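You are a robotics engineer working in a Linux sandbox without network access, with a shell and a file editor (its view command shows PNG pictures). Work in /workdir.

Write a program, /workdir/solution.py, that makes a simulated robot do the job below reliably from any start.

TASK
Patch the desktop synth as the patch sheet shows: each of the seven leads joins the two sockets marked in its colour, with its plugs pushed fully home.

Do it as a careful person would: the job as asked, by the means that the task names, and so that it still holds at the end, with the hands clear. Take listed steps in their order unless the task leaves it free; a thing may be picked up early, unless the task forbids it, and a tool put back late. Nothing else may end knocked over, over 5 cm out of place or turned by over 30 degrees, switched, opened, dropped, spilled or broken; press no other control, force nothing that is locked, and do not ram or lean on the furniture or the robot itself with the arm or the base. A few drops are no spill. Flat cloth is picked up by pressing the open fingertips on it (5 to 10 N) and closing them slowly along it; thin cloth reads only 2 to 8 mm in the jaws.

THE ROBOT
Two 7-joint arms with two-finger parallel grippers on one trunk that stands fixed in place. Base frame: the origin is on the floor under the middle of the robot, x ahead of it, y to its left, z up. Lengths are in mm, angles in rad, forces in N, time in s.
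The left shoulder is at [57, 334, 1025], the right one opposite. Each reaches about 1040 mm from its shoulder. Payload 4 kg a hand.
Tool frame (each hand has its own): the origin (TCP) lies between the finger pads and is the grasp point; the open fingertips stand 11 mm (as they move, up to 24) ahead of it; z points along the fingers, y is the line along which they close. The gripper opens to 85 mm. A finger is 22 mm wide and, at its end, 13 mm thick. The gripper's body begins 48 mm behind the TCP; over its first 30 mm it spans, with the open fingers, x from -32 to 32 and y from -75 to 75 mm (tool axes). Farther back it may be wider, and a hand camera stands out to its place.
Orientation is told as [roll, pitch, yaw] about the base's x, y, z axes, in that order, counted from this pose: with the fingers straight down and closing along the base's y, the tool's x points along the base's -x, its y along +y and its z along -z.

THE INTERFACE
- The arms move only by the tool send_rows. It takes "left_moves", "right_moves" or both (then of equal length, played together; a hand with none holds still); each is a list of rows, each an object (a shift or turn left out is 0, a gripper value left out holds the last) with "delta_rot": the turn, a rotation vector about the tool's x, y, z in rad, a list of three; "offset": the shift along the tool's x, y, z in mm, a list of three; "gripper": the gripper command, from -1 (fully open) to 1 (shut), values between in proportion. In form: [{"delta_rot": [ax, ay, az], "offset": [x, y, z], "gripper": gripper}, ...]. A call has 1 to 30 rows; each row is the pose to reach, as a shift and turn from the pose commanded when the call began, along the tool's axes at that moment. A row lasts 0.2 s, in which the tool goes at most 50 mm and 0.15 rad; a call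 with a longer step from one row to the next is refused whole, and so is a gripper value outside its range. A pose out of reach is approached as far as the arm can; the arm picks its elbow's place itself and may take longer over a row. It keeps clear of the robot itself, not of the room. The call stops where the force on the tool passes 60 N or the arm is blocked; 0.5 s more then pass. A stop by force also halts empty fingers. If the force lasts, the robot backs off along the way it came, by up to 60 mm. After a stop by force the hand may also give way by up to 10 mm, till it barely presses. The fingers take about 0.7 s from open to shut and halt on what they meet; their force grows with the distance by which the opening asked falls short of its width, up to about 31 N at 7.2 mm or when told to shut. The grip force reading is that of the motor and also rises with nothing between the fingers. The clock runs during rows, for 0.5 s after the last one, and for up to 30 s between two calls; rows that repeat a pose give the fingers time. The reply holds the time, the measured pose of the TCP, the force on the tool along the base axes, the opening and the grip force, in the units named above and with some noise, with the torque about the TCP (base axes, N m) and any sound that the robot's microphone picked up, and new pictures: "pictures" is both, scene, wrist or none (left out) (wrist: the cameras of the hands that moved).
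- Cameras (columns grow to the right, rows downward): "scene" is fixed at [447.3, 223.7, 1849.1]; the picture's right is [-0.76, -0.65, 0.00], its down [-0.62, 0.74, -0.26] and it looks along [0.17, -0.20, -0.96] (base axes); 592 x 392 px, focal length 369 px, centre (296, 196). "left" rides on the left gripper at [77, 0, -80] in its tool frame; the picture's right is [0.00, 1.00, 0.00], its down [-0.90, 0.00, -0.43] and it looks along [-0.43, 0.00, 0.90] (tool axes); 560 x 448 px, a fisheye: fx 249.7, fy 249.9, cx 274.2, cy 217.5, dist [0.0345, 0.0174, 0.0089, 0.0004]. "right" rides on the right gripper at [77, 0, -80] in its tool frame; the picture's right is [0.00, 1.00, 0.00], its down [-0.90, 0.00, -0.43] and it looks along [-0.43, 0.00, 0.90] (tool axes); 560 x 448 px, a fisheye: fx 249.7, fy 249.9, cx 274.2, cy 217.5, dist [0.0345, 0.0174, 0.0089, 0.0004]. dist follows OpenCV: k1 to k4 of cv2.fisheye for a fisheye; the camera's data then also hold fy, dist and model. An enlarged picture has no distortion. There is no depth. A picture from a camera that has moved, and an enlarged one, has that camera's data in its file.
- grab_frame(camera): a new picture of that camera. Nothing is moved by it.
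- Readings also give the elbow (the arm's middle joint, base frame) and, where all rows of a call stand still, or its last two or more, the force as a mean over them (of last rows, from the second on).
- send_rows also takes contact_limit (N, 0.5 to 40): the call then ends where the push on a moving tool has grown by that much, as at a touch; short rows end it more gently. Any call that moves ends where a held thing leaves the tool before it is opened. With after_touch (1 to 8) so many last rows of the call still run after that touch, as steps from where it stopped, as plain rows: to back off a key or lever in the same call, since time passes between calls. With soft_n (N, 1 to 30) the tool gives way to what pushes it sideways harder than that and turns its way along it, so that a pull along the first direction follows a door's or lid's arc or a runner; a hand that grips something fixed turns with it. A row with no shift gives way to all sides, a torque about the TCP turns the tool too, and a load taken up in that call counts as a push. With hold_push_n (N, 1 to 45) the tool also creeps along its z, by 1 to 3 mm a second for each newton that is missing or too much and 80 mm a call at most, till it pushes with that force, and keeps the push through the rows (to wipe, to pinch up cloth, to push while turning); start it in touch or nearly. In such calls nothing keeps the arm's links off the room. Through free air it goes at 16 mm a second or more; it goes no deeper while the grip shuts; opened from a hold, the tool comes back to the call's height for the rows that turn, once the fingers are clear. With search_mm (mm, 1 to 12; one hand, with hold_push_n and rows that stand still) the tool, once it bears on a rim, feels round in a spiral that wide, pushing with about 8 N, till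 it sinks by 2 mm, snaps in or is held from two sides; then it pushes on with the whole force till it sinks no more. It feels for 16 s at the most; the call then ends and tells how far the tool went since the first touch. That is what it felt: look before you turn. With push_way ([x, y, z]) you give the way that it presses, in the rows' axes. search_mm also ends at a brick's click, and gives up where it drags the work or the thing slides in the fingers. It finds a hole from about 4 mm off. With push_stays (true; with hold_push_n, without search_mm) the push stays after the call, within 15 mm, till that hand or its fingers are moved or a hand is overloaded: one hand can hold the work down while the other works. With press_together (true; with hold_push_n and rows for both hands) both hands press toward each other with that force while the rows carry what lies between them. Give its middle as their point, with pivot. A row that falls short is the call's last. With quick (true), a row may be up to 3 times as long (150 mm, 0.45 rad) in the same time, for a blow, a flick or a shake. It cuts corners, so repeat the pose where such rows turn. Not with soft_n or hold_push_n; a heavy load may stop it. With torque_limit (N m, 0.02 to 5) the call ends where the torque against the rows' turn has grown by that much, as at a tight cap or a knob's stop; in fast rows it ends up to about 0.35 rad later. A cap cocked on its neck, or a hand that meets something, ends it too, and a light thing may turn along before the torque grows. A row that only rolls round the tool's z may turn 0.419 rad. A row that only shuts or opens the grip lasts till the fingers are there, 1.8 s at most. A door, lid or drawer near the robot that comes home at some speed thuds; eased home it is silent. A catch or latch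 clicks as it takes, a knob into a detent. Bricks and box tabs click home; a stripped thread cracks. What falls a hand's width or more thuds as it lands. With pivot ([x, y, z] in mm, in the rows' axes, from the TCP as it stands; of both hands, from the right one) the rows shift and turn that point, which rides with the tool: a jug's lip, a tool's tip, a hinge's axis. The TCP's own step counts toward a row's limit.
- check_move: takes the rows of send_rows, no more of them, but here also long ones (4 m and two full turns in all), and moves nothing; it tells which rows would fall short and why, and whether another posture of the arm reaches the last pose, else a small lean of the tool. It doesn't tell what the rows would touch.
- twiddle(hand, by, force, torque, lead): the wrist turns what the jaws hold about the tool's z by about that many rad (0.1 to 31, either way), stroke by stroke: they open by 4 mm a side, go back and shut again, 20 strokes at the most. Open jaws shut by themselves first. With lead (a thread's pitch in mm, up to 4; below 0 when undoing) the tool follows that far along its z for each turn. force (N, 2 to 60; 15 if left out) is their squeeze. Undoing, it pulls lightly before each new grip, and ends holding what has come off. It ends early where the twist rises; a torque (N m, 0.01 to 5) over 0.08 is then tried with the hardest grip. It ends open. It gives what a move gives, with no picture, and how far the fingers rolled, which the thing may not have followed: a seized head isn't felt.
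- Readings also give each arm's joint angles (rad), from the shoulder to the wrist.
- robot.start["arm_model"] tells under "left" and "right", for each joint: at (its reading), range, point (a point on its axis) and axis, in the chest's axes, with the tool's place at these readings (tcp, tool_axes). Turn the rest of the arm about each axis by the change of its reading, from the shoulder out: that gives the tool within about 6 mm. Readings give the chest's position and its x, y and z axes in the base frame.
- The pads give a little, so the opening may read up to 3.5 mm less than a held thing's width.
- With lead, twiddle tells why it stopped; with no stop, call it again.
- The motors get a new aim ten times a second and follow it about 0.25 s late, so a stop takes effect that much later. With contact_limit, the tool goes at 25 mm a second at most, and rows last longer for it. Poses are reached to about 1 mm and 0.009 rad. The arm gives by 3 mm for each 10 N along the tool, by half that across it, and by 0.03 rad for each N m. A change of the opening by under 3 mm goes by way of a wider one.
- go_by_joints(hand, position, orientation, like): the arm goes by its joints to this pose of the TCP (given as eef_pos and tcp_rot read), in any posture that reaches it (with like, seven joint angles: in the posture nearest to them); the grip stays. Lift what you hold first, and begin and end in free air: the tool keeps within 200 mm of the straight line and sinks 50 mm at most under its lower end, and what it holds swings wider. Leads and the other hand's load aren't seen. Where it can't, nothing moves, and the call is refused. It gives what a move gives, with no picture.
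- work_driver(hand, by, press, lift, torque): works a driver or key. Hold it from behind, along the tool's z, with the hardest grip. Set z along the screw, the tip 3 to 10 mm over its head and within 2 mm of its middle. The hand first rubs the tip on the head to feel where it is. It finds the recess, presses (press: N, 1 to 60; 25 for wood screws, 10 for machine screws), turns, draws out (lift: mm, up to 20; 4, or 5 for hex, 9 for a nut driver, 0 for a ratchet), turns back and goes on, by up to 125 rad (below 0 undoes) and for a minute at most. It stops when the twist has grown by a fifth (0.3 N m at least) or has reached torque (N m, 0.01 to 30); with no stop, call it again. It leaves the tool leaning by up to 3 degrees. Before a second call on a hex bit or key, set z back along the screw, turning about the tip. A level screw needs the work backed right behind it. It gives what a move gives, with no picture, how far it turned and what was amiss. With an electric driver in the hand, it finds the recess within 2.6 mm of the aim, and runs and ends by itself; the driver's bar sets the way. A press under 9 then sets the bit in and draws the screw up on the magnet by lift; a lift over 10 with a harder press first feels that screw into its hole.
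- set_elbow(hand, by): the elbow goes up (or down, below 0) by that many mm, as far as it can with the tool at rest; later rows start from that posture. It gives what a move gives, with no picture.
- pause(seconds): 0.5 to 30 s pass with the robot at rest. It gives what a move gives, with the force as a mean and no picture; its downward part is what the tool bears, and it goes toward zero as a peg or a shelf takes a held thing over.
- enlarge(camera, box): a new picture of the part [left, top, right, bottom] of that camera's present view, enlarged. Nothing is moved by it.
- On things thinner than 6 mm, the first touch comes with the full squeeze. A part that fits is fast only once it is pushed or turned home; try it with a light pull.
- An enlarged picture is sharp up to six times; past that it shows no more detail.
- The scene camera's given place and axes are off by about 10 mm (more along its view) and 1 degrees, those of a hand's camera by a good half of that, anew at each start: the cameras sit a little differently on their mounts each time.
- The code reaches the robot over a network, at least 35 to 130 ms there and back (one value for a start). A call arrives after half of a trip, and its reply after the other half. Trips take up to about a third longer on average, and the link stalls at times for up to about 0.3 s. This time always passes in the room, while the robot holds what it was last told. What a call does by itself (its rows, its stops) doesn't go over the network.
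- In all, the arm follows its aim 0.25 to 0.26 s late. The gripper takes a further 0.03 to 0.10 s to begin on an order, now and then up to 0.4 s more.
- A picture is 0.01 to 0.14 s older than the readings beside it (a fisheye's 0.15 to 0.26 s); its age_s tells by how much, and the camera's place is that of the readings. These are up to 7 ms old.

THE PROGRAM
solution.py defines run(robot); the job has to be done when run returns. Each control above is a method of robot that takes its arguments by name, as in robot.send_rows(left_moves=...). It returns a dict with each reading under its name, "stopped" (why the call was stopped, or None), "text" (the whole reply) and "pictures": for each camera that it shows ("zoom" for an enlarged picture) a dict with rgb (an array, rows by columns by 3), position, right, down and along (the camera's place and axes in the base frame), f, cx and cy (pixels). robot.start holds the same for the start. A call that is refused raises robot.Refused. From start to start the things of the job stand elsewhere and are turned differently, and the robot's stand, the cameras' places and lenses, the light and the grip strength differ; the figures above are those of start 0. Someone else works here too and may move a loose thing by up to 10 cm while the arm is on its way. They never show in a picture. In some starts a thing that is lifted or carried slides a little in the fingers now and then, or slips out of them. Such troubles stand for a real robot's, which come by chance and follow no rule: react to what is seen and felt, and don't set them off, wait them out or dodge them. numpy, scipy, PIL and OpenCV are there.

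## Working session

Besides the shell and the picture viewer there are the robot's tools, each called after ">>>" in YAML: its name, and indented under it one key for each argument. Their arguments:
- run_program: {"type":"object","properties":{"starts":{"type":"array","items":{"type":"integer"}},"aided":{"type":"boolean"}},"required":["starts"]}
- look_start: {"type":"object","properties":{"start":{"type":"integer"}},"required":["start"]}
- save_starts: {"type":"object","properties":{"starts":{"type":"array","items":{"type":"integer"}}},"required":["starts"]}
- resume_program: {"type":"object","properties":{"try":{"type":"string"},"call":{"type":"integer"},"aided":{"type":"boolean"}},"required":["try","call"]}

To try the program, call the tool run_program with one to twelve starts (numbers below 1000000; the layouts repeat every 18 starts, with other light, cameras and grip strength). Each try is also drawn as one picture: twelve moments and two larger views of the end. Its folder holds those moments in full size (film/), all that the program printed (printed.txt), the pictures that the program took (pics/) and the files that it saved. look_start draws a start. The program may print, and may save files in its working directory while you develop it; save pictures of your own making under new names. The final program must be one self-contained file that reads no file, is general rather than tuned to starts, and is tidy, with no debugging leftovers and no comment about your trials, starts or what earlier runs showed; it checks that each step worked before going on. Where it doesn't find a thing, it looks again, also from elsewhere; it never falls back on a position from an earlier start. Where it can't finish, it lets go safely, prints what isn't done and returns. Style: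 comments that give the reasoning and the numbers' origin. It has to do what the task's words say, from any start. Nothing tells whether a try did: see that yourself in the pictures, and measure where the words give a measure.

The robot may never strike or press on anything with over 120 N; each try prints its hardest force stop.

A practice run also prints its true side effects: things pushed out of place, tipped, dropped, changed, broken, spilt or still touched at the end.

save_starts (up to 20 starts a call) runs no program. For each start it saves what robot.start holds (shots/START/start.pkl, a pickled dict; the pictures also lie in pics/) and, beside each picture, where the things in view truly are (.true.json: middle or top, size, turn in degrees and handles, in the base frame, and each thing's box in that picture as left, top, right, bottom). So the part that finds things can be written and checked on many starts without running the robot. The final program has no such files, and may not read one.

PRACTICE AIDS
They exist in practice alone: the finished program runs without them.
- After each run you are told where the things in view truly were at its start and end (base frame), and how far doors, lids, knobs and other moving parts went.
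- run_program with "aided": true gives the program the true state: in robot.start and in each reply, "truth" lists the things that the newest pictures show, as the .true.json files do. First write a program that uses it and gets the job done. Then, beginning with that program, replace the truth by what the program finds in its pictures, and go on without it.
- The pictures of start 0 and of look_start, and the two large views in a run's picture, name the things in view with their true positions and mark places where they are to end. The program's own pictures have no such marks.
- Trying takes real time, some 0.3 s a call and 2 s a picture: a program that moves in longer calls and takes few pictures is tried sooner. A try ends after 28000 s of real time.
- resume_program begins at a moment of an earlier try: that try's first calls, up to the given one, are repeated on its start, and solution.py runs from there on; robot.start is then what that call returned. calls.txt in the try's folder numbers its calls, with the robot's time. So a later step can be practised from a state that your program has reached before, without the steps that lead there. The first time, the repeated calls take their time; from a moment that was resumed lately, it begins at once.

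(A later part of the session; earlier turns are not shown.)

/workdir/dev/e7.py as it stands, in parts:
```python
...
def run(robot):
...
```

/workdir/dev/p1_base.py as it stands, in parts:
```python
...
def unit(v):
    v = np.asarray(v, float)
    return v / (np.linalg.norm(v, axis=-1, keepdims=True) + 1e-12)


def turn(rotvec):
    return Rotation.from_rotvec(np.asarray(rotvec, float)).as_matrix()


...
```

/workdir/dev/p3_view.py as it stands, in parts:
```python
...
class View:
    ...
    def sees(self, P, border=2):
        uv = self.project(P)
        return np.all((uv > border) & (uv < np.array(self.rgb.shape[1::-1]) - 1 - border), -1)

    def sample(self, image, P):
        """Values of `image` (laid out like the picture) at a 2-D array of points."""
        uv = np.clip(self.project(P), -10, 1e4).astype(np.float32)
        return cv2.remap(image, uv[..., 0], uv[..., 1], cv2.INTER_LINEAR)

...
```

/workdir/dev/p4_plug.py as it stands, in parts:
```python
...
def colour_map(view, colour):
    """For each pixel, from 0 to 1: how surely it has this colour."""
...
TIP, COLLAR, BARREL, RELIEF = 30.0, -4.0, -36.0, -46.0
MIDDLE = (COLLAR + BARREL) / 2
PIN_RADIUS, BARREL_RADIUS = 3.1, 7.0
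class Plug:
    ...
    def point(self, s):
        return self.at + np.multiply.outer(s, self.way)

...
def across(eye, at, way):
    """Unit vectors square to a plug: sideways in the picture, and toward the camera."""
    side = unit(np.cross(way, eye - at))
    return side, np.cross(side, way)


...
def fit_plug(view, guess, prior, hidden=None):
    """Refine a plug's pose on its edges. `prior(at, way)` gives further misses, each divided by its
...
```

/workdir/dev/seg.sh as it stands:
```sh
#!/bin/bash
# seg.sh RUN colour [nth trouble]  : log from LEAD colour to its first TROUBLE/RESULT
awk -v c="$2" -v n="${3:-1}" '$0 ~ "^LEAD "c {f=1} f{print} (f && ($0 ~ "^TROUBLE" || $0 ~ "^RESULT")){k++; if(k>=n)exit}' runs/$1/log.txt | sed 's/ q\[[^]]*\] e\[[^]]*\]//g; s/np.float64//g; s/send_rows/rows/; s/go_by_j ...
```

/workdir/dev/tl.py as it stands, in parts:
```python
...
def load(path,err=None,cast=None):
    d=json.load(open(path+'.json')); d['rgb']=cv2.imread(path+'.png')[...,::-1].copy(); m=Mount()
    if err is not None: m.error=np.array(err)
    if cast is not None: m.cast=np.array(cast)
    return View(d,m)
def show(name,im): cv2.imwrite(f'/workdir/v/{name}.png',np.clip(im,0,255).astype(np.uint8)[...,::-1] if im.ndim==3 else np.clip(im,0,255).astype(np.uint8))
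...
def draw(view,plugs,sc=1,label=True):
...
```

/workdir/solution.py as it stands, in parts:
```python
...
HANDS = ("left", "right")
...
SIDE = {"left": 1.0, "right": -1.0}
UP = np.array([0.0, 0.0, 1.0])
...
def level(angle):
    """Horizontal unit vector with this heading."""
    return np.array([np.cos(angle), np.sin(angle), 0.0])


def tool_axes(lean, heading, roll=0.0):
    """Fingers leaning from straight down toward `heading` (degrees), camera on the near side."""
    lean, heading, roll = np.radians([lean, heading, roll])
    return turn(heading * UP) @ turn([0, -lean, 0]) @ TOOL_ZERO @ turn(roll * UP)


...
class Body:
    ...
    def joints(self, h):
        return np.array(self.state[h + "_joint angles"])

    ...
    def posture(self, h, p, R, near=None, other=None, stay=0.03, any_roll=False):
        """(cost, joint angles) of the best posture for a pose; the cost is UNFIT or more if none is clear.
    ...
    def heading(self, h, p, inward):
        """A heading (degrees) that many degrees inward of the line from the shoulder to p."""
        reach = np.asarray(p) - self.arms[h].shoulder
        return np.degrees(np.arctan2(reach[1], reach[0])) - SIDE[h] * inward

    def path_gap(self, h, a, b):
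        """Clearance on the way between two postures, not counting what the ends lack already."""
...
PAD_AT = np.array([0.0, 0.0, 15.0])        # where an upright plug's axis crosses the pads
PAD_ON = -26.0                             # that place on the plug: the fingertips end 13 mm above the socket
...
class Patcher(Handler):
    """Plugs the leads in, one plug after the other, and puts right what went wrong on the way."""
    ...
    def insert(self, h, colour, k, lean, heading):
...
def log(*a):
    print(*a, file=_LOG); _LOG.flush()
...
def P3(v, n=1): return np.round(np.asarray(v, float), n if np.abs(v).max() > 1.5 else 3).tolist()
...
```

View /workdir/v/a.png

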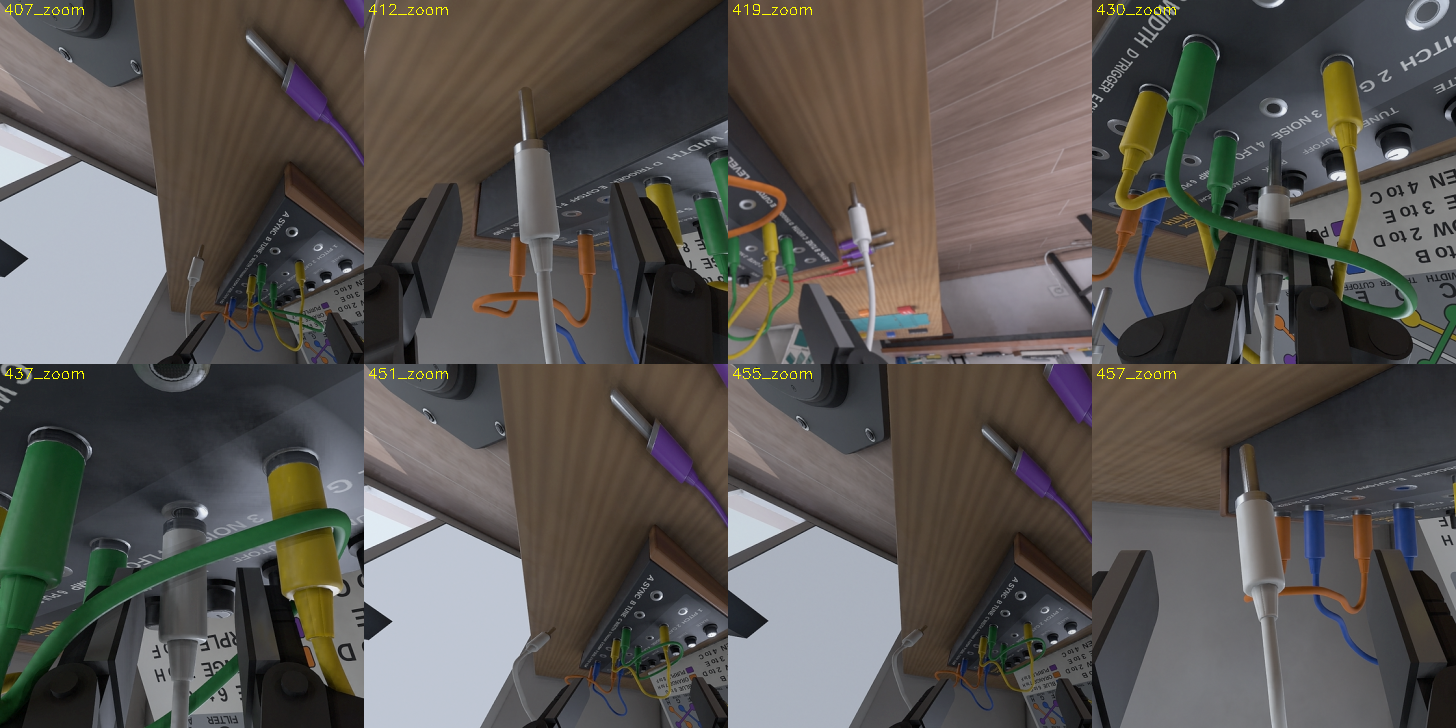

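```bash
cd /workdir
cat dev/tl.py; grep -h "entered" runs/011_start{3,8,12,15,16}/log.txt | head -60 | awk '{print $2,$3}' | sort | uniq -c
cat > dev/t20.py <<'E'
import sys,pickle; sys.path.insert(0,'/workdir')
import os; os.chdir('/tmp')
from solution import *
class Fake:
    Refused=Exception
    def __init__(s,n): s.start=pickle.load(open(f'/workdir/shots/{n}/start.pkl','rb'))
for n in range(18):
    b=Patcher(Fake(n)); out=[]
    for h in HANDS:
        p=np.array([480,SIDE[h]*270,1060.]); R=tool_axes(20,b.heading(h,p,30))
        c,q=b.posture(h,p,R); now=b.joints(h)
        out.append((h,P3(b.poses[h][0],0),P3(now,2),P3(q,2),round(b.path_gap(h,now,q))))
    print(n,*out[0][1:],out[1][-1])
E
python dev/t20.py
```

```text
import json,pickle,sys,glob,time,os
for f in ('p1_base','p2_arm','p3_view','p4_plug','p4b_sheet'):
    if os.path.exists(f'/workdir/dev/{f}.py'): exec(open(f'/workdir/dev/{f}.py').read())
np.set_printoptions(suppress=True,linewidth=200,precision=2)
def load(path,err=None,cast=None):
    d=json.load(open(path+'.json')); d['rgb']=cv2.imread(path+'.png')[...,::-1].copy(); m=Mount()
    if err is not None: m.error=np.array(err)
    if cast is not None: m.cast=np.array(cast)
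    return View(d,m)
def show(name,im): cv2.imwrite(f'/workdir/v/{name}.png',np.clip(im,0,255).astype(np.uint8)[...,::-1] if im.ndim==3 else np.clip(im,0,255).astype(np.uint8))
def tri(vs,uvs):
    rs=[(v.at,v.rays(uv)) for v,uv in zip(vs,uvs)]
    M=sum(np.eye(3)-np.outer(d,d) for o,d in rs); b=sum((np.eye(3)-np.outer(d,d))@o for o,d in rs); return np.linalg.solve(M,b)
def draw(view,plugs,sc=1,label=True):
    im=cv2.resize(view.rgb,None,fx=sc,fy=sc,interpolation=cv2.INTER_CUBIC); im=(255*(im/255.)**.8).astype(np.uint8)
    for p in plugs:
        pts,_=plug_edges(view.at,p.at,p.way)
        for u in ((view.project(pts.reshape(-1,3))+.5)*sc-.5)[::1 if sc>1 else 2]:
            if 0<=u[0]<im.shape[1]-1 and 0<=u[1]<im.shape[0]-1: im[int(round(u[1])),int(round(u[0]))]=(0,255,255)
        u=(view.project(p.point(TIP))*sc).astype(int)
        if label: cv2.putText(im,'%.2f'%p.score,(int(u[0])-15,int(u[1])-3),0,.45,(255,255,255),1)
    return im
      6 -4 0
      4 -8 0
      3 0 -2.5
     34 0 0
      3 0 2.5
      6 4 0
      4 8 0
0 [412.0, 203.0, 1106.0] [-0.58, 0.46, -1.44, 1.48, 0.45, 1.6, 2.31] [-1.12, 0.54, -1.7, 1.78, -2.61, -1.11, 0.01] -236 -41
1 [525.0, 140.0, 1009.0] [0.08, 0.55, -0.52, 1.32, 0.27, 1.35, 2.54] [1.14, 0.43, 1.6, 1.78, -0.77, 1.28, -1.84] -10 -67
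2 [493.0, 228.0, 1058.0] [-0.23, 0.41, -0.7, 1.4, 0.26, 1.42, 2.68] [1.14, 0.43, 1.59, 1.78, -0.78, 1.28, -1.84] -41 -36
3 [420.0, 187.0, 1098.0] [-0.02, 0.21, -0.5, 1.48, 0.1, 1.47, 2.66] [1.14, 0.43, 1.59, 1.78, -0.77, 1.28, -1.84] -14 -40
4 [515.0, 174.0, 1043.0] [-0.07, 0.5, -0.67, 1.31, 0.31, 1.43, 2.56] [1.14, 0.43, 1.59, 1.78, -0.77, 1.28, -1.84] -33 -53
5 [489.0, 237.0, 1050.0] [-0.5, 0.59, -1.24, 1.44, 0.55, 1.5, 2.42] [-1.12, 0.54, -1.7, 1.78, -2.61, -1.11, 0.01] -225 -39
6 [479.0, 257.0, 1076.0] [-0.47, 0.43, -1.0, 1.42, 0.36, 1.49, 2.63] [1.13, 0.43, 1.58, 1.78, -0.78, 1.28, -1.84] -54 -18
7 [445.0, 313.0, 1051.0] [-0.86, 0.58, -1.49, 1.6, 0.58, 1.5, 2.48] [-1.12, 0.54, -1.69, 1.77, -2.6, -1.11, 0.01] -225 -30
8 [476.0, 262.0, 1021.0] [-0.13, 0.32, -0.39, 1.58, 0.13, 1.26, 2.86] [1.14, 0.43, 1.59, 1.78, -0.77, 1.28, -1.84] -7 -51
9 [446.0, 110.0, 1101.0] [0.22, 0.35, -0.44, 1.29, 0.15, 1.53, 2.5] [1.15, 0.42, 1.6, 1.79, -0.77, 1.28, -1.84] -13 -66
10 [421.0, 184.0, 1071.0] [0.02, 0.22, -0.45, 1.55, 0.1, 1.39, 2.66] [1.14, 0.43, 1.6, 1.78, -0.77, 1.28, -1.84] -23 -39
11 [540.0, 319.0, 1005.0] [0.65, 0.6, 1.09, 1.45, -0.53, 1.4, -2.69] [1.15, 0.42, 1.61, 1.79, -0.77, 1.28, -1.84] 30 -25
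12 [478.0, 258.0, 1046.0] [2.45, -0.81, 1.46, 1.55, 0.81, 1.67, 2.2] [1.14, 0.42, 1.62, 1.8, -0.77, 1.28, -1.84] 25 -58
13 [454.0, 70.0, 1086.0] [0.37, 0.41, -0.34, 1.24, 0.14, 1.52, 2.45] [1.15, 0.42, 1.6, 1.79, -0.77, 1.28, -1.84] -14 -58
14 [490.0, 235.0, 1009.0] [-0.51, 0.67, -1.28, 1.53, 0.64, 1.43, 2.34] [-1.12, 0.54, -1.7, 1.78, -2.61, -1.11, 0.01] -219 -53
15 [478.0, 258.0, 1018.0] [-0.15, 0.34, -0.44, 1.57, 0.15, 1.26, 2.83] [1.14, 0.43, 1.59, 1.78, -0.77, 1.28, -1.84] -8 -19
16 [496.0, 222.0, 1061.0] [-0.38, 0.53, -1.06, 1.38, 0.46, 1.49, 2.5] [1.13, 0.43, 1.58, 1.78, -0.78, 1.28, -1.84] -65 -38
17 [514.0, 177.0, 1010.0] [-0.18, 0.57, -0.85, 1.4, 0.43, 1.37, 2.46] [1.14, 0.43, 1.59, 1.78, -0.78, 1.28, -1.84] -31 -71
```

```bash
cd /workdir && for s in 3 8 12 15 16; do grep -o -E " [lr] \[[^]]*\] F\[[^]]*\] w[0-9.]* q\[[^]]*\]" runs/011_start$s/log.txt | head -500; done | python -c "
import sys,re,numpy as np
rows=[(l.split()[0],eval(re.search(r'q(\[.*\])',l).group(1)),eval(re.search(r'(\[[^]]*\])',l).group(1))) for l in sys.stdin]
for h in 'lr':
    q=np.array([r[1] for r in rows if r[0]==h]); print(h,len(q),'q6<0',(q[:,5]<0).sum(),np.percentile(q,[1,10,50,90,99],axis=0).round(2))
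"
cat > dev/t21.py <<'E'
import sys,pickle; sys.path.insert(0,'/workdir')
import os; os.chdir('/tmp')
from solution import *
class Fake:
    Refused=Exception
    def __init__(s,n): s.start=pickle.load(open(f'/workdir/shots/{n}/start.pkl','rb'))
b=Patcher(Fake(3)); b.room.synth=np.array([722,0,795,0.]); b.room.walls[0]=-460
for h in HANDS:
  for x in (587,620):
    spot=np.array([x,0,910.])
    for hd in (45,60,75):
        ahead=level(np.radians(-SIDE[h]*hd)); out=[]
        for lean,off,up,roll in ((10,78,270,0),(30,88,250,0),(30,88,250,180),(40,91,240,0),(14,76,226,0),(24,66,222,0)):
            p=spot-off*ahead+up*UP; R=tool_axes(lean,-SIDE[h]*hd,roll)
            c,q=b.posture(h,p,R,other=(),stay=0); out.append((round(float(c),2),P3(q[[2,3,5]]) if q is not None else None))
        print(h,x,hd,*out)
    for lean in (38,45,55):
        out=[]
        for inw in (10,22,35):
            R=tool_axes(lean,b.heading(h,spot,inw)); p=spot-PAD_ON*UP-R@PAD_AT
            c,q=b.posture(h,p,R,other=(),stay=0); out.append((round(float(c),2),P3(q,2) if q is not None else None))
        print('  take',lean,*out)
E
python dev/t21.py
```

```text
l 1458 q6<0 29 [[-0.44  0.37 -1.09  0.77 -2.21 -0.48 -2.75]
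 [ 0.13  0.53 -0.14  1.08 -1.53  0.32 -2.5 ]
 [ 0.54  0.8   0.24  1.45 -0.86  0.56 -1.9 ]
 [ 0.75  0.99  0.79  1.86 -0.36  1.26 -1.07]
 [ 1.24  1.17  1.67  2.14  0.01  1.53 -0.3 ]]
r 972 q6<0 11 [[-0.16  0.35 -0.64  0.8  -2.28 -0.26 -2.78]
 [ 0.06  0.44 -0.02  1.15 -1.71  0.39 -2.69]
 [ 0.4   0.71  0.34  1.52 -0.87  0.83 -1.84]
 [ 0.72  1.03  1.21  1.93 -0.21  1.41 -0.46]
 [ 1.25  1.17  1.67  2.11  0.02  1.75 -0.18]]
left 587 45 (0.14, [0.5, 0.8, 1.7]) (0.18, [1.376, 1.419, 1.268]) (0.16, [-1.376, 1.419, 1.109]) (0.24, [1.6, 1.7, 1.1]) (0.05, [0.635, 1.089, 1.46]) (0.09, [0.926, 1.306, 1.242])
left 587 60 (0.08, [0.0, 0.7, 1.7]) (0.13, [-0.983, 1.315, 1.141]) (0.11, [-1.112, 1.315, 1.148]) (0.15, [-1.3, 1.5, 0.9]) (0.0, [0.0, 1.016, 1.476]) (0.04, [-0.369, 1.221, 1.215])
left 587 75 (0.18, [-0.1, 0.6, 1.8]) (0.02, [-0.341, 1.132, 1.34]) (0.02, [-0.341, 1.132, 1.34]) (0.05, [-0.729, 1.331, 1.124]) (0.0, [-0.1, 0.9, 1.6]) (0.0, [0.0, 1.071, 1.389])
  take 38 (0.09, [0.93, 0.55, 0.65, 1.81, -1.26, 0.52, -1.82]) (0.04, [0.51, 0.51, 0.17, 1.76, -1.01, 0.5, -1.76]) (0.02, [0.12, 0.58, -0.3, 1.65, -0.62, 0.55, -1.83])
  take 45 (0.13, [0.93, 0.55, 0.66, 1.94, -1.74, 0.51, -1.35]) (0.08, [0.6, 0.53, 0.33, 1.87, -1.52, 0.57, -1.27]) (0.04, [0.17, 0.57, -0.15, 1.75, -1.11, 0.57, -1.35])
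  take 55 (0.12, [-0.23, 0.73, -0.99, 2.1, -0.55, -0.46, -2.08]) (0.12, [0.43, 0.55, 0.16, 2.01, -1.99, 0.65, -0.71]) (0.07, [0.11, 0.61, -0.15, 1.87, -1.55, 0.66, -0.85])
left 620 45 (0.19, [0.5, 0.6, 1.8]) (0.13, [1.126, 1.325, 1.247]) (0.11, [-1.126, 1.325, 1.103]) (0.2, [1.4, 1.6, 1.1]) (0.05, [0.6, 1.0, 1.5]) (0.04, [0.523, 1.198, 1.221])
left 620 60 (0.17, [-0.1, 0.5, 1.8]) (0.05, [-0.71, 1.204, 1.179]) (0.05, [-0.71, 1.204, 1.179]) (0.1, [-0.996, 1.439, 0.903]) (0.0, [-0.0, 0.9, 1.5]) (0.0, [0.0, 1.099, 1.283])
left 620 75 (200.0, None) (0.01, [-0.147, 0.994, 1.412]) (0.01, [-0.147, 0.994, 1.412]) (0.01, [-0.168, 1.208, 1.248]) (0.03, [-0.1, 0.7, 1.7]) (0.0, [-0.135, 0.925, 1.435])
  take 38 (0.07, [0.86, 0.6, 0.61, 1.72, -1.19, 0.53, -1.92]) (0.03, [0.48, 0.56, 0.15, 1.66, -0.94, 0.52, -1.85]) (0.02, [0.13, 0.63, -0.28, 1.55, -0.58, 0.58, -1.89])
  take 45 (0.12, [0.87, 0.59, 0.62, 1.85, -1.66, 0.5, -1.44]) (0.07, [0.56, 0.57, 0.31, 1.78, -1.45, 0.56, -1.36]) (0.03, [0.17, 0.62, -0.14, 1.66, -1.04, 0.58, -1.44])
  take 55 (0.12, [-0.26, 0.8, -1.05, 2.0, -0.72, -0.47, -1.86]) (0.12, [0.3, 0.59, -0.0, 1.92, -1.96, 0.54, -0.73]) (0.07, [0.02, 0.67, -0.28, 1.78, -1.45, 0.58, -0.95])
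right 587 45 (0.14, [0.5, 0.8, 1.7]) (0.17, [1.371, 1.416, 1.269]) (0.17, [1.371, 1.416, 1.269]) (0.24, [1.6, 1.7, 1.1]) (0.05, [0.633, 1.085, 1.462]) (0.09, [0.921, 1.302, 1.243])
right 587 60 (0.08, [0.0, 0.7, 1.7]) (0.12, [0.978, 1.311, 1.353]) (0.12, [0.978, 1.311, 1.353]) (0.18, [1.3, 1.5, 1.3]) (0.0, [0.0, 1.011, 1.478]) (0.04, [-0.367, 1.217, 1.217])
right 587 75 (0.18, [-0.1, 0.6, 1.8]) (0.02, [0.0, 1.127, 1.383]) (0.02, [0.0, 1.127, 1.383]) (0.07, [0.565, 1.327, 1.376]) (0.0, [-0.1, 0.9, 1.6]) (0.0, [-0.0, 1.067, 1.391])
  take 38 (0.08, [0.93, 0.55, 0.65, 1.81, -1.26, 0.52, -1.83]) (0.04, [0.51, 0.51, 0.17, 1.75, -1.0, 0.5, -1.77]) (0.02, [0.12, 0.58, -0.3, 1.65, -0.62, 0.55, -1.83])
  take 45 (0.13, [0.93, 0.55, 0.66, 1.94, -1.73, 0.51, -1.35]) (0.08, [0.6, 0.53, 0.33, 1.87, -1.52, 0.57, -1.27]) (0.04, [0.17, 0.57, -0.15, 1.75, -1.1, 0.57, -1.35])
  take 55 (0.19, [0.69, 0.53, 0.34, 2.09, -2.39, 0.57, -0.61]) (0.12, [0.43, 0.55, 0.16, 2.01, -1.99, 0.65, -0.72]) (0.07, [0.11, 0.62, -0.15, 1.86, -1.55, 0.66, -0.85])
right 620 45 (0.2, [0.5, 0.6, 1.8]) (0.12, [1.121, 1.321, 1.247]) (0.12, [1.121, 1.321, 1.247]) (0.2, [1.4, 1.6, 1.1]) (0.05, [0.6, 1.0, 1.5]) (0.04, [0.521, 1.195, 1.222])
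right 620 60 (0.17, [-0.1, 0.5, 1.8]) (0.06, [0.548, 1.2, 1.307]) (0.06, [0.548, 1.2, 1.307]) (0.13, [0.991, 1.435, 1.252]) (0.0, [-0.0, 0.9, 1.5]) (0.0, [-0.0, 1.094, 1.285])
right 620 75 (200.0, None) (0.01, [-0.147, 0.989, 1.414]) (0.01, [-0.147, 0.989, 1.414]) (0.02, [-0.0, 1.204, 1.283]) (0.03, [-0.1, 0.7, 1.7]) (0.0, [-0.134, 0.919, 1.438])
  take 38 (0.07, [0.86, 0.6, 0.61, 1.71, -1.19, 0.53, -1.92]) (0.03, [0.48, 0.56, 0.15, 1.66, -0.93, 0.52, -1.86]) (0.02, [0.13, 0.63, -0.28, 1.55, -0.57, 0.58, -1.9])
  take 45 (0.12, [0.87, 0.59, 0.62, 1.84, -1.66, 0.5, -1.45]) (0.07, [0.56, 0.57, 0.31, 1.78, -1.45, 0.56, -1.36]) (0.03, [0.17, 0.62, -0.14, 1.65, -1.04, 0.58, -1.44])
  take 55 (0.17, [0.75, 0.59, 0.47, 2.0, -2.28, 0.59, -0.78]) (0.12, [0.3, 0.59, -0.0, 1.92, -1.96, 0.54, -0.73]) (0.07, [0.11, 0.66, -0.14, 1.77, -1.5, 0.65, -0.94])
```

```bash
cd /workdir && cat dev/pl.py; cat > dev/ds.py <<'E'
# dataset of logged views: yields dict(run, colour, kind, hand, path, line, mounts)
import re,subprocess,ast
def views(run, kind, until=None):
    m=dict((int(a),(b,c)) for a,b,c in re.findall(r'#(\d+)=(\d+)\((.)\)',subprocess.run(['python','/workdir/dev/pl.py',f'/workdir/runs/{run}'],capture_output=True,text=True).stdout))
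    colour=None; last=None; out=[]; synth=None; mounts=None
    for l in open(f'/workdir/runs/{run}/log.txt'):
        if l.startswith('LEAD'):
            colour=l.split()[1]
            if colour==until: break
        if l.startswith('synth'): synth=ast.literal_eval(re.search(r'\[[^]]*\]',l).group(0))
        if l.startswith('mounts'): mounts=dict(zip('lr',ast.literal_eval(l[7:])))
        k=re.match(r'#(\d+) enlarge',l)
        if k: last=int(k.group(1))
        if l.startswith('  '+kind) and last in m:
            pic,h=m[last]; out.append(dict(run=run,colour=colour,n=last,hand=h,path=f'/workdir/runs/{run}/pics/{pic}_zoom',line=l,mount=mounts[h],synth=synth))
    return out
E
cat > dev/t22.py <<'E'
exec(open('/workdir/dev/tl.py').read()); exec(open('/workdir/dev/ds.py').read())
def outline_kernels(step):
    s, t = np.meshgrid(np.arange(-64, 32, step), np.arange(-17, 18) * step, indexing="ij")
    radius = np.interp(s, [RELIEF - 1, RELIEF, BARREL - 1, BARREL, 0, 2, TIP - 2, TIP], [2.2, 3.1, 4.4, 7, 7, PIN_RADIUS, PIN_RADIUS, 0])
    gap = abs(t) - radius
    edge = np.exp(-(gap / 0.9) ** 2) * (radius > 1) * np.where(s < RELIEF, 0.3, 1)
    beside = np.exp(-((gap - 3.3) / 1.4) ** 2) * (s > -56)
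    inside = (gap < -1) & (s > BARREL + 1) & (s < COLLAR - 1)
    return s, np.float32(edge / edge.sum() - 0.7 * beside / beside.sum()), np.float32(inside / inside.sum() - 0.7 * beside / beside.sum()), np.float32(inside / inside.sum())
def find_upright(view, colour, guess, margin, tilts=np.arange(-12, 12.1, 3)):
    step = 0.7
    rows, edge, tint, inside = outline_kernels(step)
    logs = np.log(view.rgb.astype(np.float32) + 12)
    share = colour_map(view, "grey" if colour == "white" else colour)
    middle = guess.point(MIDDLE); sight = unit(middle - view.at); normal = unit(sight * [1, 1, 0])
    s, t = np.meshgrid(np.arange(-64 - margin, 32 + margin, step), np.arange(-12 - margin, 12 + margin, step), indexing="ij")
    found = []
    dist = np.linalg.norm(middle - view.at); n = int(np.ceil(1.2 * margin / dist / 0.06))
    for depth, tilt in itertools.product(np.arange(-n, n + 1) * 0.06 * dist, np.radians(tilts)):
        way = turn(tilt * normal) @ -UP; side = np.cross(way, normal)
        points = middle + depth * sight + (s - MIDDLE)[..., None] * way + t[..., None] * side
        slope = cv2.Sobel(cv2.GaussianBlur(view.sample(logs, points), (0, 0), 0.6, sigmaY=3), -1, 1, 0, ksize=1)
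        slope = np.linalg.norm(slope, axis=-1) * view.sees(points)
        scores = cv2.matchTemplate(np.float32(slope / (slope + 0.12)), edge, cv2.TM_CCORR)
        scores += 0.25 * cv2.matchTemplate(view.sample(share, points), inside if colour == "white" else tint, cv2.TM_CCORR)
        i, j = np.unravel_index(scores.argmax(), scores.shape)
        found.append(Plug(points[i, j + 17] + 64 * way, way, scores.max()))
    best = []
    for plug in sorted(found, key=lambda p: -p.score):
        if all(np.linalg.norm(np.cross(plug.point(MIDDLE) - o.point(MIDDLE), sight)) > 8 for o in best): best.append(plug)
    return best
if __name__ == '__main__':
  rng=np.random.default_rng(0); ims=[]
  data=views('011_start8','hanging')
  for d in data:
    r=ast.literal_eval(re.search(r'(\[.*\]) ?(T|$)',d['line'].split(' T[')[0]).group(1))
    if sys.argv[1]=='w' and d['colour']!='white': continue
    if sys.argv[1]!='w' and (d['colour']=='white' or rng.random()<0.6): continue
    v=load(d['path'],*d['mount']); old=r[0] if r else None
    good= old and old[2]+old[3]>1.45
    c=np.array(old[0]) if good else np.array([570,-25,830.])
    far=np.linalg.norm(c-v.at)>190; margin=55 if far or not good else 20
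    g=Plug(c-26*UP+rng.uniform(-1,1,3)*margin*0.4*bool(good),-UP)
    t0=time.time(); f=find_upright(v,d['colour'],g,margin); dt=time.time()-t0
    fits=[fit_plug(v,p,lambda at,way: way[:2]/0.1) for p in f[:2]]
    print(d['n'],d['colour'],margin,'%.1fs'%dt,'old',old and (old[0],old[2:]),'new',[(np.round(k.point(-26)).tolist(),round(float(p.score),2),round(float(k.score),2)) for p,k in zip(f,fits)])
    ims.append(cv2.resize(draw(v,fits[:1]),(280,280),interpolation=cv2.INTER_AREA))
  while len(ims)%6: ims.append(ims[0]*0)
  show('a',np.vstack([np.hstack(ims[i:i+6]) for i in range(0,len(ims),6)]))
E
python dev/t22.py w
```

```text
# list pictures of a run with their call numbers
import sys,glob,re
d=sys.argv[1]; L=[l for l in open(d+'/log.txt') if re.match(r'#\d+ (enlarge|grab_frame)',l)]
F=[f for f in sorted(glob.glob(d+'/pics/*.png')) if '/000_' not in f]
print(' '.join('%s=%s(%s)'%(l.split()[0],f.split('/')[-1][:3],re.search(r"'camera': '(.)",l).group(1)) for l,f in zip(L,F)))
364 white 55 2.0s old ([581.9, -10.2, 827.2], (0.98, 0.96)) new [([582.0, -10.0, 827.0], 0.73, 0.96), ([648.0, -6.0, 819.0], 0.59, 0.52)]
366 white 20 1.2s old ([582.4, -12.4, 827.6], (0.81, 0.79)) new [([582.0, -12.0, 828.0], 0.79, 0.79), ([587.0, -36.0, 829.0], 0.57, 0.43)]
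368 white 20 1.5s old ([581.8, -12.7, 827.6], (0.74, 0.84)) new [([582.0, -13.0, 828.0], 0.74, 0.84), ([581.0, -12.0, 824.0], 0.58, 0.74)]
375 white 55 1.7s old ([590.3, -5.3, 831.9], (0.96, 0.76)) new [([590.0, -7.0, 828.0], 0.71, 0.9), ([592.0, 64.0, 785.0], 0.63, 0.45)]
377 white 20 1.3s old ([589.5, -3.7, 827.2], (1.0, 0.86)) new [([589.0, -4.0, 828.0], 0.78, 0.86), ([594.0, 1.0, 840.0], 0.58, 0.41)]
379 white 20 1.7s old ([590.5, -3.3, 826.4], (0.95, 0.83)) new [([591.0, -3.0, 826.0], 0.81, 0.82), ([589.0, -5.0, 823.0], 0.6, 0.68)]
406 white 55 1.8s old ([613.8, 52.3, 919.9], (0.54, 0.6)) new [([554.0, -30.0, 857.0], 0.59, 0.32), ([542.0, -84.0, 847.0], 0.58, 0.46)]
409 white 55 1.8s old ([559.3, -28.9, 836.2], (0.62, 0.85)) new [([534.0, -110.0, 842.0], 0.58, 0.41), ([541.0, -63.0, 879.0], 0.57, 0.33)]
411 white 55 2.8s old ([602.4, -43.9, 838.4], (0.53, 0.41)) new [([559.0, -33.0, 837.0], 0.66, 0.82), ([522.0, -63.0, 868.0], 0.66, 0.38)]
417 white 55 1.7s old ([613.6, 53.0, 920.2], (0.52, 0.68)) new [([553.0, -37.0, 857.0], 0.59, 0.46), ([539.0, -99.0, 841.0], 0.59, 0.47)]
420 white 55 1.7s old ([559.0, -28.8, 836.6], (0.65, 0.86)) new [([527.0, -135.0, 821.0], 0.58, 0.38), ([522.0, -171.0, 788.0], 0.57, 0.37)]
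422 white 55 2.9s old ([520.9, -86.4, 826.7], (0.52, 0.22)) new [([559.0, -32.0, 838.0], 0.65, 0.71), ([522.0, -60.0, 869.0], 0.64, 0.37)]
428 white 55 1.7s old ([588.7, 47.2, 917.4], (0.52, 0.45)) new [([556.0, -27.0, 860.0], 0.6, 0.33), ([535.0, -118.0, 837.0], 0.59, 0.43)]
431 white 55 1.7s old ([559.0, -28.2, 837.1], (0.63, 0.82)) new [([537.0, -92.0, 848.0], 0.59, 0.31), ([557.0, 9.0, 899.0], 0.58, 0.3)]
433 white 55 3.1s old ([561.1, -294.6, 801.0], (0.5, 0.12)) new [([559.0, -32.0, 836.0], 0.66, 0.88), ([517.0, -49.0, 869.0], 0.65, 0.45)]
439 white 55 2.1s old ([613.4, 52.9, 920.7], (0.51, 0.61)) new [([553.0, -36.0, 859.0], 0.59, 0.51), ([548.0, -60.0, 850.0], 0.58, 0.42)]
442 white 55 2.2s old ([558.6, -29.5, 836.9], (0.67, 0.82)) new [([543.0, -56.0, 885.0], 0.6, 0.39), ([543.0, -53.0, 875.0], 0.59, 0.24)]
444 white 55 3.3s old ([610.0, -52.2, 837.7], (0.54, 0.51)) new [([522.0, -59.0, 865.0], 0.65, 0.33), ([560.0, -33.0, 838.0], 0.65, 0.82)]
450 white 55 2.7s old ([614.7, 52.3, 919.1], (0.53, 0.58)) new [([553.0, -36.0, 859.0], 0.6, 0.34), ([549.0, -56.0, 853.0], 0.59, 0.53)]
453 white 55 3.4s old ([559.1, -29.4, 836.0], (0.63, 0.86)) new [([508.0, -228.0, 760.0], 0.58, 0.35), ([618.0, 16.0, 860.0], 0.57, 0.44)]
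455 white 55 5.7s old ([533.0, -143.5, 826.3], (0.55, 0.25)) new [([560.0, -36.0, 837.0], 0.66, 0.77), ([518.0, -47.0, 867.0], 0.66, 0.35)]
461 white 55 3.1s old ([613.5, 53.5, 920.2], (0.52, 0.63)) new [([524.0, -162.0, 822.0], 0.6, 0.37), ([554.0, -33.0, 861.0], 0.59, 0.45)]
464 white 55 3.0s old ([558.6, -29.0, 836.8], (0.61, 0.85)) new [([539.0, -74.0, 842.0], 0.57, 0.42), ([539.0, -72.0, 837.0], 0.53, 0.28)]
466 white 55 4.8s old ([610.8, -54.7, 839.7], (0.48, 0.51)) new [([559.0, -33.0, 837.0], 0.66, 0.82), ([520.0, -56.0, 865.0], 0.66, 0.39)]
472 white 55 3.0s old ([613.6, 55.0, 920.3], (0.55, 0.59)) new [([556.0, -25.0, 860.0], 0.59, 0.48), ([525.0, -160.0, 820.0], 0.58, 0.44)]
475 white 55 2.6s old ([559.1, -29.0, 836.2], (0.67, 0.86)) new [([538.0, -94.0, 847.0], 0.6, 0.32), ([535.0, -88.0, 878.0], 0.6, 0.37)]
477 white 55 3.8s old ([496.5, 3.6, 842.5], (0.53, 0.33)) new [([513.0, -44.0, 872.0], 0.66, 0.64), ([559.0, -33.0, 837.0], 0.65, 0.82)]
```

```bash
cd /workdir && python - <<'E'
s=open('dev/t22.py').read()
a=s.index('def outline_kernels'); b=s.index("if __name__")
new='''
def outline_scores(view, colour, origin, way, margin):
    """Match of a plug's outline for all shifts across the line of sight: (scores, shoulder points)."""
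    step = 0.7
    side, _ = across(view.at, origin, way)
    s, t = np.meshgrid(np.arange(-60 - margin, 30 + margin, step), np.arange(-8 - margin, 8 + margin, step), indexing="ij")
    points = origin + s[..., None] * way + t[..., None] * side
    logs = np.log(view.sample(view.rgb.astype(np.float32), points) + 12)
    slope = np.linalg.norm(cv2.Sobel(cv2.GaussianBlur(logs, (0, 0), 0.5, sigmaY=3), -1, 1, 0, ksize=1), axis=-1)
    edge = np.clip((cv2.dilate(slope, np.ones((1, 2))) - 0.5 * cv2.blur(slope, (9, 1))) / (cv2.blur(slope, (9, 1)) + N0), 0, 1) * view.sees(points)
    share = view.sample(colour_map(view, "grey" if colour == "white" else colour), points)
    size = int(2 * margin / step)
    def part(image, a, b, t):
        i, j = int(round(((a + b) / 2 + 60) / step)), int(round((t + 8) / step))
        return cv2.blur(np.float32(image), (1, int((b - a) / step)))[i:i + size, j:j + size]
    parts = [part(edge, a, b, sign * radius) for a, b, radius in ((-35, -20, 7), (-20, -2, 7), (6, 27, 3.1), (-45, -39, 3.6), (-58, -48, 2.2)) for sign in (-1, 1)]
    parts += [part(share, -34, -6, t) for t in (-3.5, 3.5)]
    i, j = int(round(60 / step)), int(round(8 / step))
    return np.mean(np.sqrt(np.abs(parts)), axis=0) ** 2, points[i:i + size, j:j + size]
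N0=float(os.environ.get('N0',0.03))
def find_upright(view, colour, guess, margin, tilts=np.arange(-12, 12.1, 3)):
    middle = guess.point(MIDDLE); sight = unit(middle - view.at); normal = unit(sight * [1, 1, 0])
    found = []
    dist = np.linalg.norm(middle - view.at); n = int(np.ceil(1.2 * margin / dist / 0.08))
    for depth, tilt in itertools.product(np.arange(-n, n + 1) * 0.08 * dist, np.radians(tilts)):
        way = turn(tilt * normal) @ -UP
        scores, points = outline_scores(view, colour, middle + depth * sight - MIDDLE * way, way, margin)
        found.append(Plug(points[np.unravel_index(scores.argmax(), scores.shape)], way, scores.max()))
    best = []
    for plug in sorted(found, key=lambda p: -p.score):
        if all(np.linalg.norm(np.cross(plug.point(MIDDLE) - o.point(MIDDLE), sight)) > 8 for o in best): best.append(plug)
    return best
'''
open('dev/t22.py','w').write(s[:a]+new+s[b:].replace("for d in data:","for d in data[:int(os.environ.get('N',99))]:\n    if sys.argv[1]=='w' and d['n']>445: continue"))
E
python dev/t22.py w | cut -c1-200
```

```text
364 white 55 2.2s old ([581.9, -10.2, 827.2], (0.98, 0.96)) new [([582.0, -10.0, 827.0], 0.97, 0.96), ([624.0, 4.0, 823.0], 0.87, 0.41)]
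366 white 20 0.8s old ([582.4, -12.4, 827.6], (0.81, 0.79)) new [([582.0, -12.0, 828.0], 0.97, 0.79), ([587.0, -37.0, 829.0], 0.74, 0.52)]
368 white 20 0.7s old ([581.8, -12.7, 827.6], (0.74, 0.84)) new [([582.0, -13.0, 828.0], 0.96, 0.84), ([584.0, -12.0, 843.0], 0.78, 0.58)]
375 white 55 2.1s old ([590.3, -5.3, 831.9], (0.96, 0.76)) new [([590.0, -7.0, 828.0], 0.91, 0.9), ([594.0, 67.0, 790.0], 0.89, 0.71)]
377 white 20 0.6s old ([589.5, -3.7, 827.2], (1.0, 0.86)) new [([589.0, -4.0, 828.0], 0.97, 0.86), ([595.0, 6.0, 805.0], 0.76, 0.32)]
379 white 20 0.6s old ([590.5, -3.3, 826.4], (0.95, 0.83)) new [([591.0, -2.0, 821.0], 0.99, 0.62), ([591.0, -2.0, 826.0], 0.83, 0.78)]
406 white 55 2.3s old ([613.8, 52.3, 919.9], (0.54, 0.6)) new [([624.0, 1.0, 822.0], 0.89, 0.42), ([631.0, 24.0, 846.0], 0.8, 0.25)]
409 white 55 2.0s old ([559.3, -28.9, 836.2], (0.62, 0.85)) new [([558.0, -36.0, 842.0], 0.76, 0.25), ([529.0, -130.0, 805.0], 0.75, 0.43)]
411 white 55 2.6s old ([602.4, -43.9, 838.4], (0.53, 0.41)) new [([559.0, -33.0, 837.0], 0.82, 0.82), ([620.0, -33.0, 861.0], 0.77, 0.3)]
417 white 55 2.2s old ([613.6, 53.0, 920.2], (0.52, 0.68)) new [([624.0, -2.0, 822.0], 0.85, 0.36), ([625.0, 9.0, 832.0], 0.79, 0.24)]
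420 white 55 2.0s old ([559.0, -28.8, 836.6], (0.65, 0.86)) new [([620.0, 11.0, 835.0], 0.81, 0.35), ([618.0, 28.0, 856.0], 0.79, 0.33)]
422 white 55 2.6s old ([520.9, -86.4, 826.7], (0.52, 0.22)) new [([559.0, -33.0, 836.0], 0.84, 0.69), ([620.0, -33.0, 862.0], 0.79, 0.43)]
428 white 55 2.4s old ([588.7, 47.2, 917.4], (0.52, 0.45)) new [([624.0, 0.0, 825.0], 0.87, 0.36), ([637.0, -1.0, 834.0], 0.79, 0.28)]
431 white 55 2.5s old ([559.0, -28.2, 837.1], (0.63, 0.82)) new [([621.0, 6.0, 829.0], 0.82, 0.26), ([622.0, 23.0, 829.0], 0.82, 0.34)]
433 white 55 3.8s old ([561.1, -294.6, 801.0], (0.5, 0.12)) new [([560.0, -34.0, 837.0], 0.82, 0.76), ([580.0, -47.0, 861.0], 0.76, 0.52)]
439 white 55 1.9s old ([613.4, 52.9, 920.7], (0.51, 0.61)) new [([624.0, 1.0, 822.0], 0.84, 0.39), ([621.0, 19.0, 852.0], 0.8, 0.38)]
442 white 55 1.6s old ([558.6, -29.5, 836.9], (0.67, 0.82)) new [([532.0, -117.0, 809.0], 0.76, 0.34), ([553.0, -5.0, 893.0], 0.75, 0.37)]
444 white 55 3.1s old ([610.0, -52.2, 837.7], (0.54, 0.51)) new [([559.0, -33.0, 835.0], 0.84, 0.65), ([618.0, -30.0, 862.0], 0.77, 0.44)]
```

```bash
cd /workdir && for s in 3 8 12 15 16; do echo == $s; awk '/^TROUBLE.*(socket|closed|short)/{exit} /contact_limit.: 2[4-9]/{print (/soft_n/?"soft":"----"), $3} /  pushed|  standing|in hand|rings/{print}' runs/011_start$s/log.txt | sed 's/ T\[.*//' | awk '/in hand/{ih=$0; sub(/.*-> /,"",ih); sub(/\), \(.*/,"",ih); split($0,a,"]"); o=a[1]} /rings/{r=$0} /^(soft|----)/{m=$1} /pushed/{p=$0} /standing/{sub(/.*\[\(\[/,"[",$0); print m, p, "|", o, ih, r}' | cut -c1-230; done; python - <<'E'
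import pickle
for s in (3,8,12,15,16):
    try: c=pickle.load(open(f'/workdir/runs/011_start{s}/calls.pkl','rb'))
    except Exception as e: print(e); continue
    print(s,[ (r.get('left_grasp_force'),r.get('right_grasp_force')) for n,name,kw,r in c if kw.get('contact_limit',0)==24][:3])
E
```

```text
== 3
----   pushed left green [1.7, -2.4, -0.4] [0.4, -1.8, 1.1] snap True pitch 46 heading -43 |   in hand left [15.6, -0.0, 32.3 [([14.8, -1.2, 35.7], [0.722, 0.001, 0.692], 0.71   rings [[-0.666, 0.577], [-0.733, 0.688], [-0.593, 0.
----   pushed right green [0.756, 0.687, -1.133] [-0.9, 0.2, 2.9] snap True pitch 38 heading 39 |   in hand right [15.2, -0.0, 33.9 [([14.8, 0.5, 35.3], [0.618, 0.002, 0.786], 1.0   rings [[-0.234, -0.736], [-0.106, -0.505], [0.02
soft   pushed right yellow [0.9, 1.0, -1.8] [0.7, 0.3, 0.7] snap True pitch 43 heading 41 |   in hand right [18.6, 0.0, 35.2 [([19.1, 0.3, 35.7], [0.682, -0.005, 0.732], 1.0   rings [[0.359, 0.245], [0.921, 0.142], [0.223, 0.01], 
----   pushed left yellow [-0.4, 0.1, -2.9] [0.5, -1.0, 1.2] snap True pitch 41 heading -38 |   in hand left [17.2, 0.0, 35.6 [([20.0, -1.1, 35.1], [0.656, 0.004, 0.755], 0.72   rings [[0.226, -0.485], [0.208, -0.639], [0.27, -0.6
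----   pushed left orange [0.308, -0.191, -0.988] [-0.8, 0.5, 3.0] snap True pitch 44 heading -51 |   in hand left [18.1, 0.0, 32.6 [([19.0, -1.3, 31.8], [0.689, -0.008, 0.724], 0.59   rings [[-3.0, -0.3], [-2.9, 0.0], [-2.9, 0.3]
soft   pushed right orange [0.943, 1.09, -1.217] [0.2, 0.8, -0.8] snap True pitch 30 heading 42 |   in hand right [14.0, -0.0, 35.1 [([14.4, 0.4, 36.0], [0.555, -0.001, 0.832], 0.91   rings [[-1.401, -0.081], [-1.9, -0.5], [-1.8, 
== 8
----   pushed right yellow [1.9, 0.8, -1.2] [1.4, 0.1, 0.7] snap True pitch 43 heading 42 |   in hand right [19.0, 0.0, 34.9 [([17.9, -1.0, 36.0], [0.685, 0.013, 0.728], 0.87   rings [[0.142, -0.218], [0.174, -0.138], [0.151, -0.1
----   pushed left yellow [0.578, -0.806, 0.0] [-1.0, -0.2, 3.3] snap True pitch 45 heading -38 |   in hand left [19.1, 0.0, 34.2 [([18.1, -0.7, 34.5], [0.706, 0.005, 0.708], 0.69   rings [[-0.975, -0.255], [-1.175, 0.15], [-1.148
soft   pushed left green [1.113, -0.675, -0.13] [-0.4, -1.4, -0.7] snap True pitch 33 heading -42 |   in hand left [14.6, -0.0, 37.1 [([14.3, -0.7, 36.0], [0.548, 0.002, 0.836], 0.7   rings [[-1.033, -0.294], [-1.112, -0.108]]
----   pushed right green [2.0, 1.0, -1.1] [3.0, 2.6, 1.9] snap True pitch 35 heading 40 |   in hand right [14.3, 0.0, 38.0 [([13.9, -1.4, 38.6], [0.572, 0.003, 0.82], 0.78   rings [[0.46, -0.25], [0.585, -0.36], [0.464, -0.392]]
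----   pushed left orange [0.628, -0.767, 0.119] [0.5, 0.1, 1.6] snap True pitch 40 heading -51 |   in hand left [17.9, 0.0, 35.2 [([15.6, -0.6, 35.6], [0.64, 0.01, 0.768], 0.55   rings [[-1.265, 0.013], [-1.201, 0.426], [-1.22, 0
soft   pushed right orange [1.455, 0.747, -1.121] [2.0, 0.3, -0.4] snap True pitch 34 heading 44 |   in hand right [14.9, 0.0, 36.0 [([13.8, -1.2, 36.8], [0.553, 0.002, 0.833], 0.63   rings [[0.431, -0.667], [0.542, -0.668], [0.50
----   pushed left blue [1.0, -1.0, -3.6] [0.9, -3.4, 1.0] snap True pitch 35 heading -49 |   in hand left [15.5, -0.0, 37.0 [([16.3, -0.7, 39.7], [0.571, 0.012, 0.821], 0.53   rings [[-0.78, -0.318], [-0.676, -0.255], [-0.648, -0
----   pushed right blue [-0.7, -0.5, 14.5] [-1.8, 0.6, 3.8] snap False pitch 29 heading 40 |   in hand right [15.2, 0.0, 35.7 [([16.2, -0.8, 34.4], [0.549, -0.007, 0.836], 0.53   rings [[0.152, -0.834], [0.365, -0.905], [0.375, -
soft   pushed right blue [-0.1, 0.9, -2.0] [-1.5, 1.0, 2.4] snap True pitch 34 heading 40 |   in hand right [15.2, 0.0, 35.7 [([16.2, -0.8, 34.4], [0.549, -0.007, 0.836], 0.53   rings [[0.152, -0.834], [0.365, -0.905], [0.375, -0.
----   pushed left white [1.2, -2.0, 4.5] [0.4, -3.1, 2.9] snap False pitch 35 heading -41 |   in hand left [14.3, -0.0, 36.6 [([14.0, -0.6, 38.3], [0.568, 0.012, 0.823], 0.73   rings [[-1.002, 0.583]]
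== 12
----   pushed right yellow [1.5, 0.0, -1.7] [0.9, -0.8, 0.7] snap True pitch 39 heading 45 |   in hand right [15.0, -0.0, 34.1 [([16.0, -0.6, 36.7], [0.635, -0.001, 0.772], 0.91   rings [[-0.51, 0.014], [-0.547, 0.161], [-0.593, 0
----   pushed left yellow [2.7, -2.0, -0.9] [0.3, -0.8, 0.8] snap True pitch 39 heading -41 |   in hand left [15.6, 0.0, 35.4 [([13.7, 0.0, 38.2], [0.632, 0.007, 0.775], 0.82   rings [[-0.194, -0.24], [-0.186, -0.439], [-0.185, -0
soft   pushed right green [1.8, 1.2, -2.6] [1.2, 0.5, 0.5] snap True pitch 34 heading 43 |   in hand right [12.9, 0.0, 35.8 [([12.6, -0.3, 38.4], [0.563, -0.001, 0.827], 0.66   rings [[-0.067, 0.202], [-0.125, 0.115], [-0.218, 0.0
----   pushed left green [3.1, -2.5, -1.0] [3.8, -0.8, 0.8] snap True pitch 33 heading -38 |   in hand left [14.4, -0.0, 38.3 [([10.3, -0.1, 40.7], [0.547, 0.001, 0.837], 1.0   rings [[-0.22, -0.041], [-0.255, 0.045]]
== 15
----   pushed right yellow [1.7, 1.4, -1.3] [1.5, 1.8, 0.3] snap True pitch 39 heading 49 |   in hand right [15.7, -0.0, 34.3 [([15.6, -0.5, 35.4], [0.623, 0.012, 0.782], 0.91   rings [[-1.7, -1.9], [-1.5, -1.6], [-1.6, -1.2], [-1
----   pushed left yellow [1.9, -2.4, -1.7] [1.6, -2.1, 1.0] snap True pitch 34 heading -45 |   in hand left [14.7, 0.0, 38.4 [([12.9, -0.4, 42.3], [0.554, -0.004, 0.832], 0.75   rings [[-0.683, -0.238], [-0.621, -0.118], [-0.51, 
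soft   pushed right green [1.6, 2.2, -2.8] [0.6, 0.8, 1.4] snap True pitch 34 heading 47 |   in hand right [14.1, 0.0, 37.0 [([13.7, -0.5, 39.0], [0.553, 0.002, 0.833], 0.86   rings [[-0.5, -1.6], [-0.586, -1.391], [-0.606, -1.068
----   pushed left green [1.7, -1.2, -1.1] [2.7, -2.3, 1.0] snap True pitch 34 heading -41 |   in hand left [13.8, -0.0, 37.1 [([14.9, -0.2, 38.1], [0.552, -0.001, 0.834], 0.76   rings [[-0.25, -0.963], [0.07, -0.932], [-0.192, -0
----   pushed left orange [1.3, -0.3, -13.7] [-0.5, 1.3, 2.4] snap False pitch 39 heading -45 |   in hand left [13.9, -0.0, 38.2 [([11.7, -0.0, 41.2], [0.631, 0.001, 0.776], 0.66   rings []
== 16
----   pushed right green [1.9, 2.6, -2.3] [2.9, 2.5, 1.2] snap True pitch 42 heading 46 |   in hand right [17.9, 0.0, 33.6 [([18.4, -2.3, 33.6], [0.663, 0.005, 0.749], 0.86   rings [[1.4, -2.4], [1.3, -2.4], [1.2, -2.2], [1.6, -2
----   pushed left green [4.7, -3.1, -13.3] [-2.4, 0.7, 2.1] snap True pitch 36 heading -41 |   in hand left [16.0, -0.0, 37.3 [([16.0, 1.3, 38.3], [0.581, -0.004, 0.814], 0.86   rings [[-0.725, 0.158], [-0.644, -0.107], [-0.555, 
soft   pushed right yellow [2.1, 1.9, -2.1] [1.7, 1.2, -0.7] snap True pitch 43 heading 48 |   in hand right [17.4, 0.0, 33.5 [([17.1, -2.3, 35.4], [0.676, 0.003, 0.737], 1.0   rings [[1.224, -0.966], [1.325, -1.267], [1.284, -1.1
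----   pushed left yellow [-0.1, -0.6, -6.5] [4.2, -1.0, -6.8] snap True pitch 35 heading -45 |   in hand left [15.5, -0.0, 36.6 [([15.9, 1.5, 35.8], [0.58, -0.001, 0.815], 0.73   rings [[-0.061, -0.136], [-0.011, -0.094], [0.073,
3 [(38.0, 37.4), (0.1, 38.3), (38.2, 37.7)]
8 [(41.0, 40.7), (40.5, 0.1), (41.1, 41.2)]
12 [(43.6, 44.2), (43.7, 0.0), (43.8, 43.9)]
15 [(37.4, 37.2), (38.7, 0.0), (37.4, 37.5)]
16 [(20.4, 20.6), (21.0, 0.0), (20.4, 20.6)]
```

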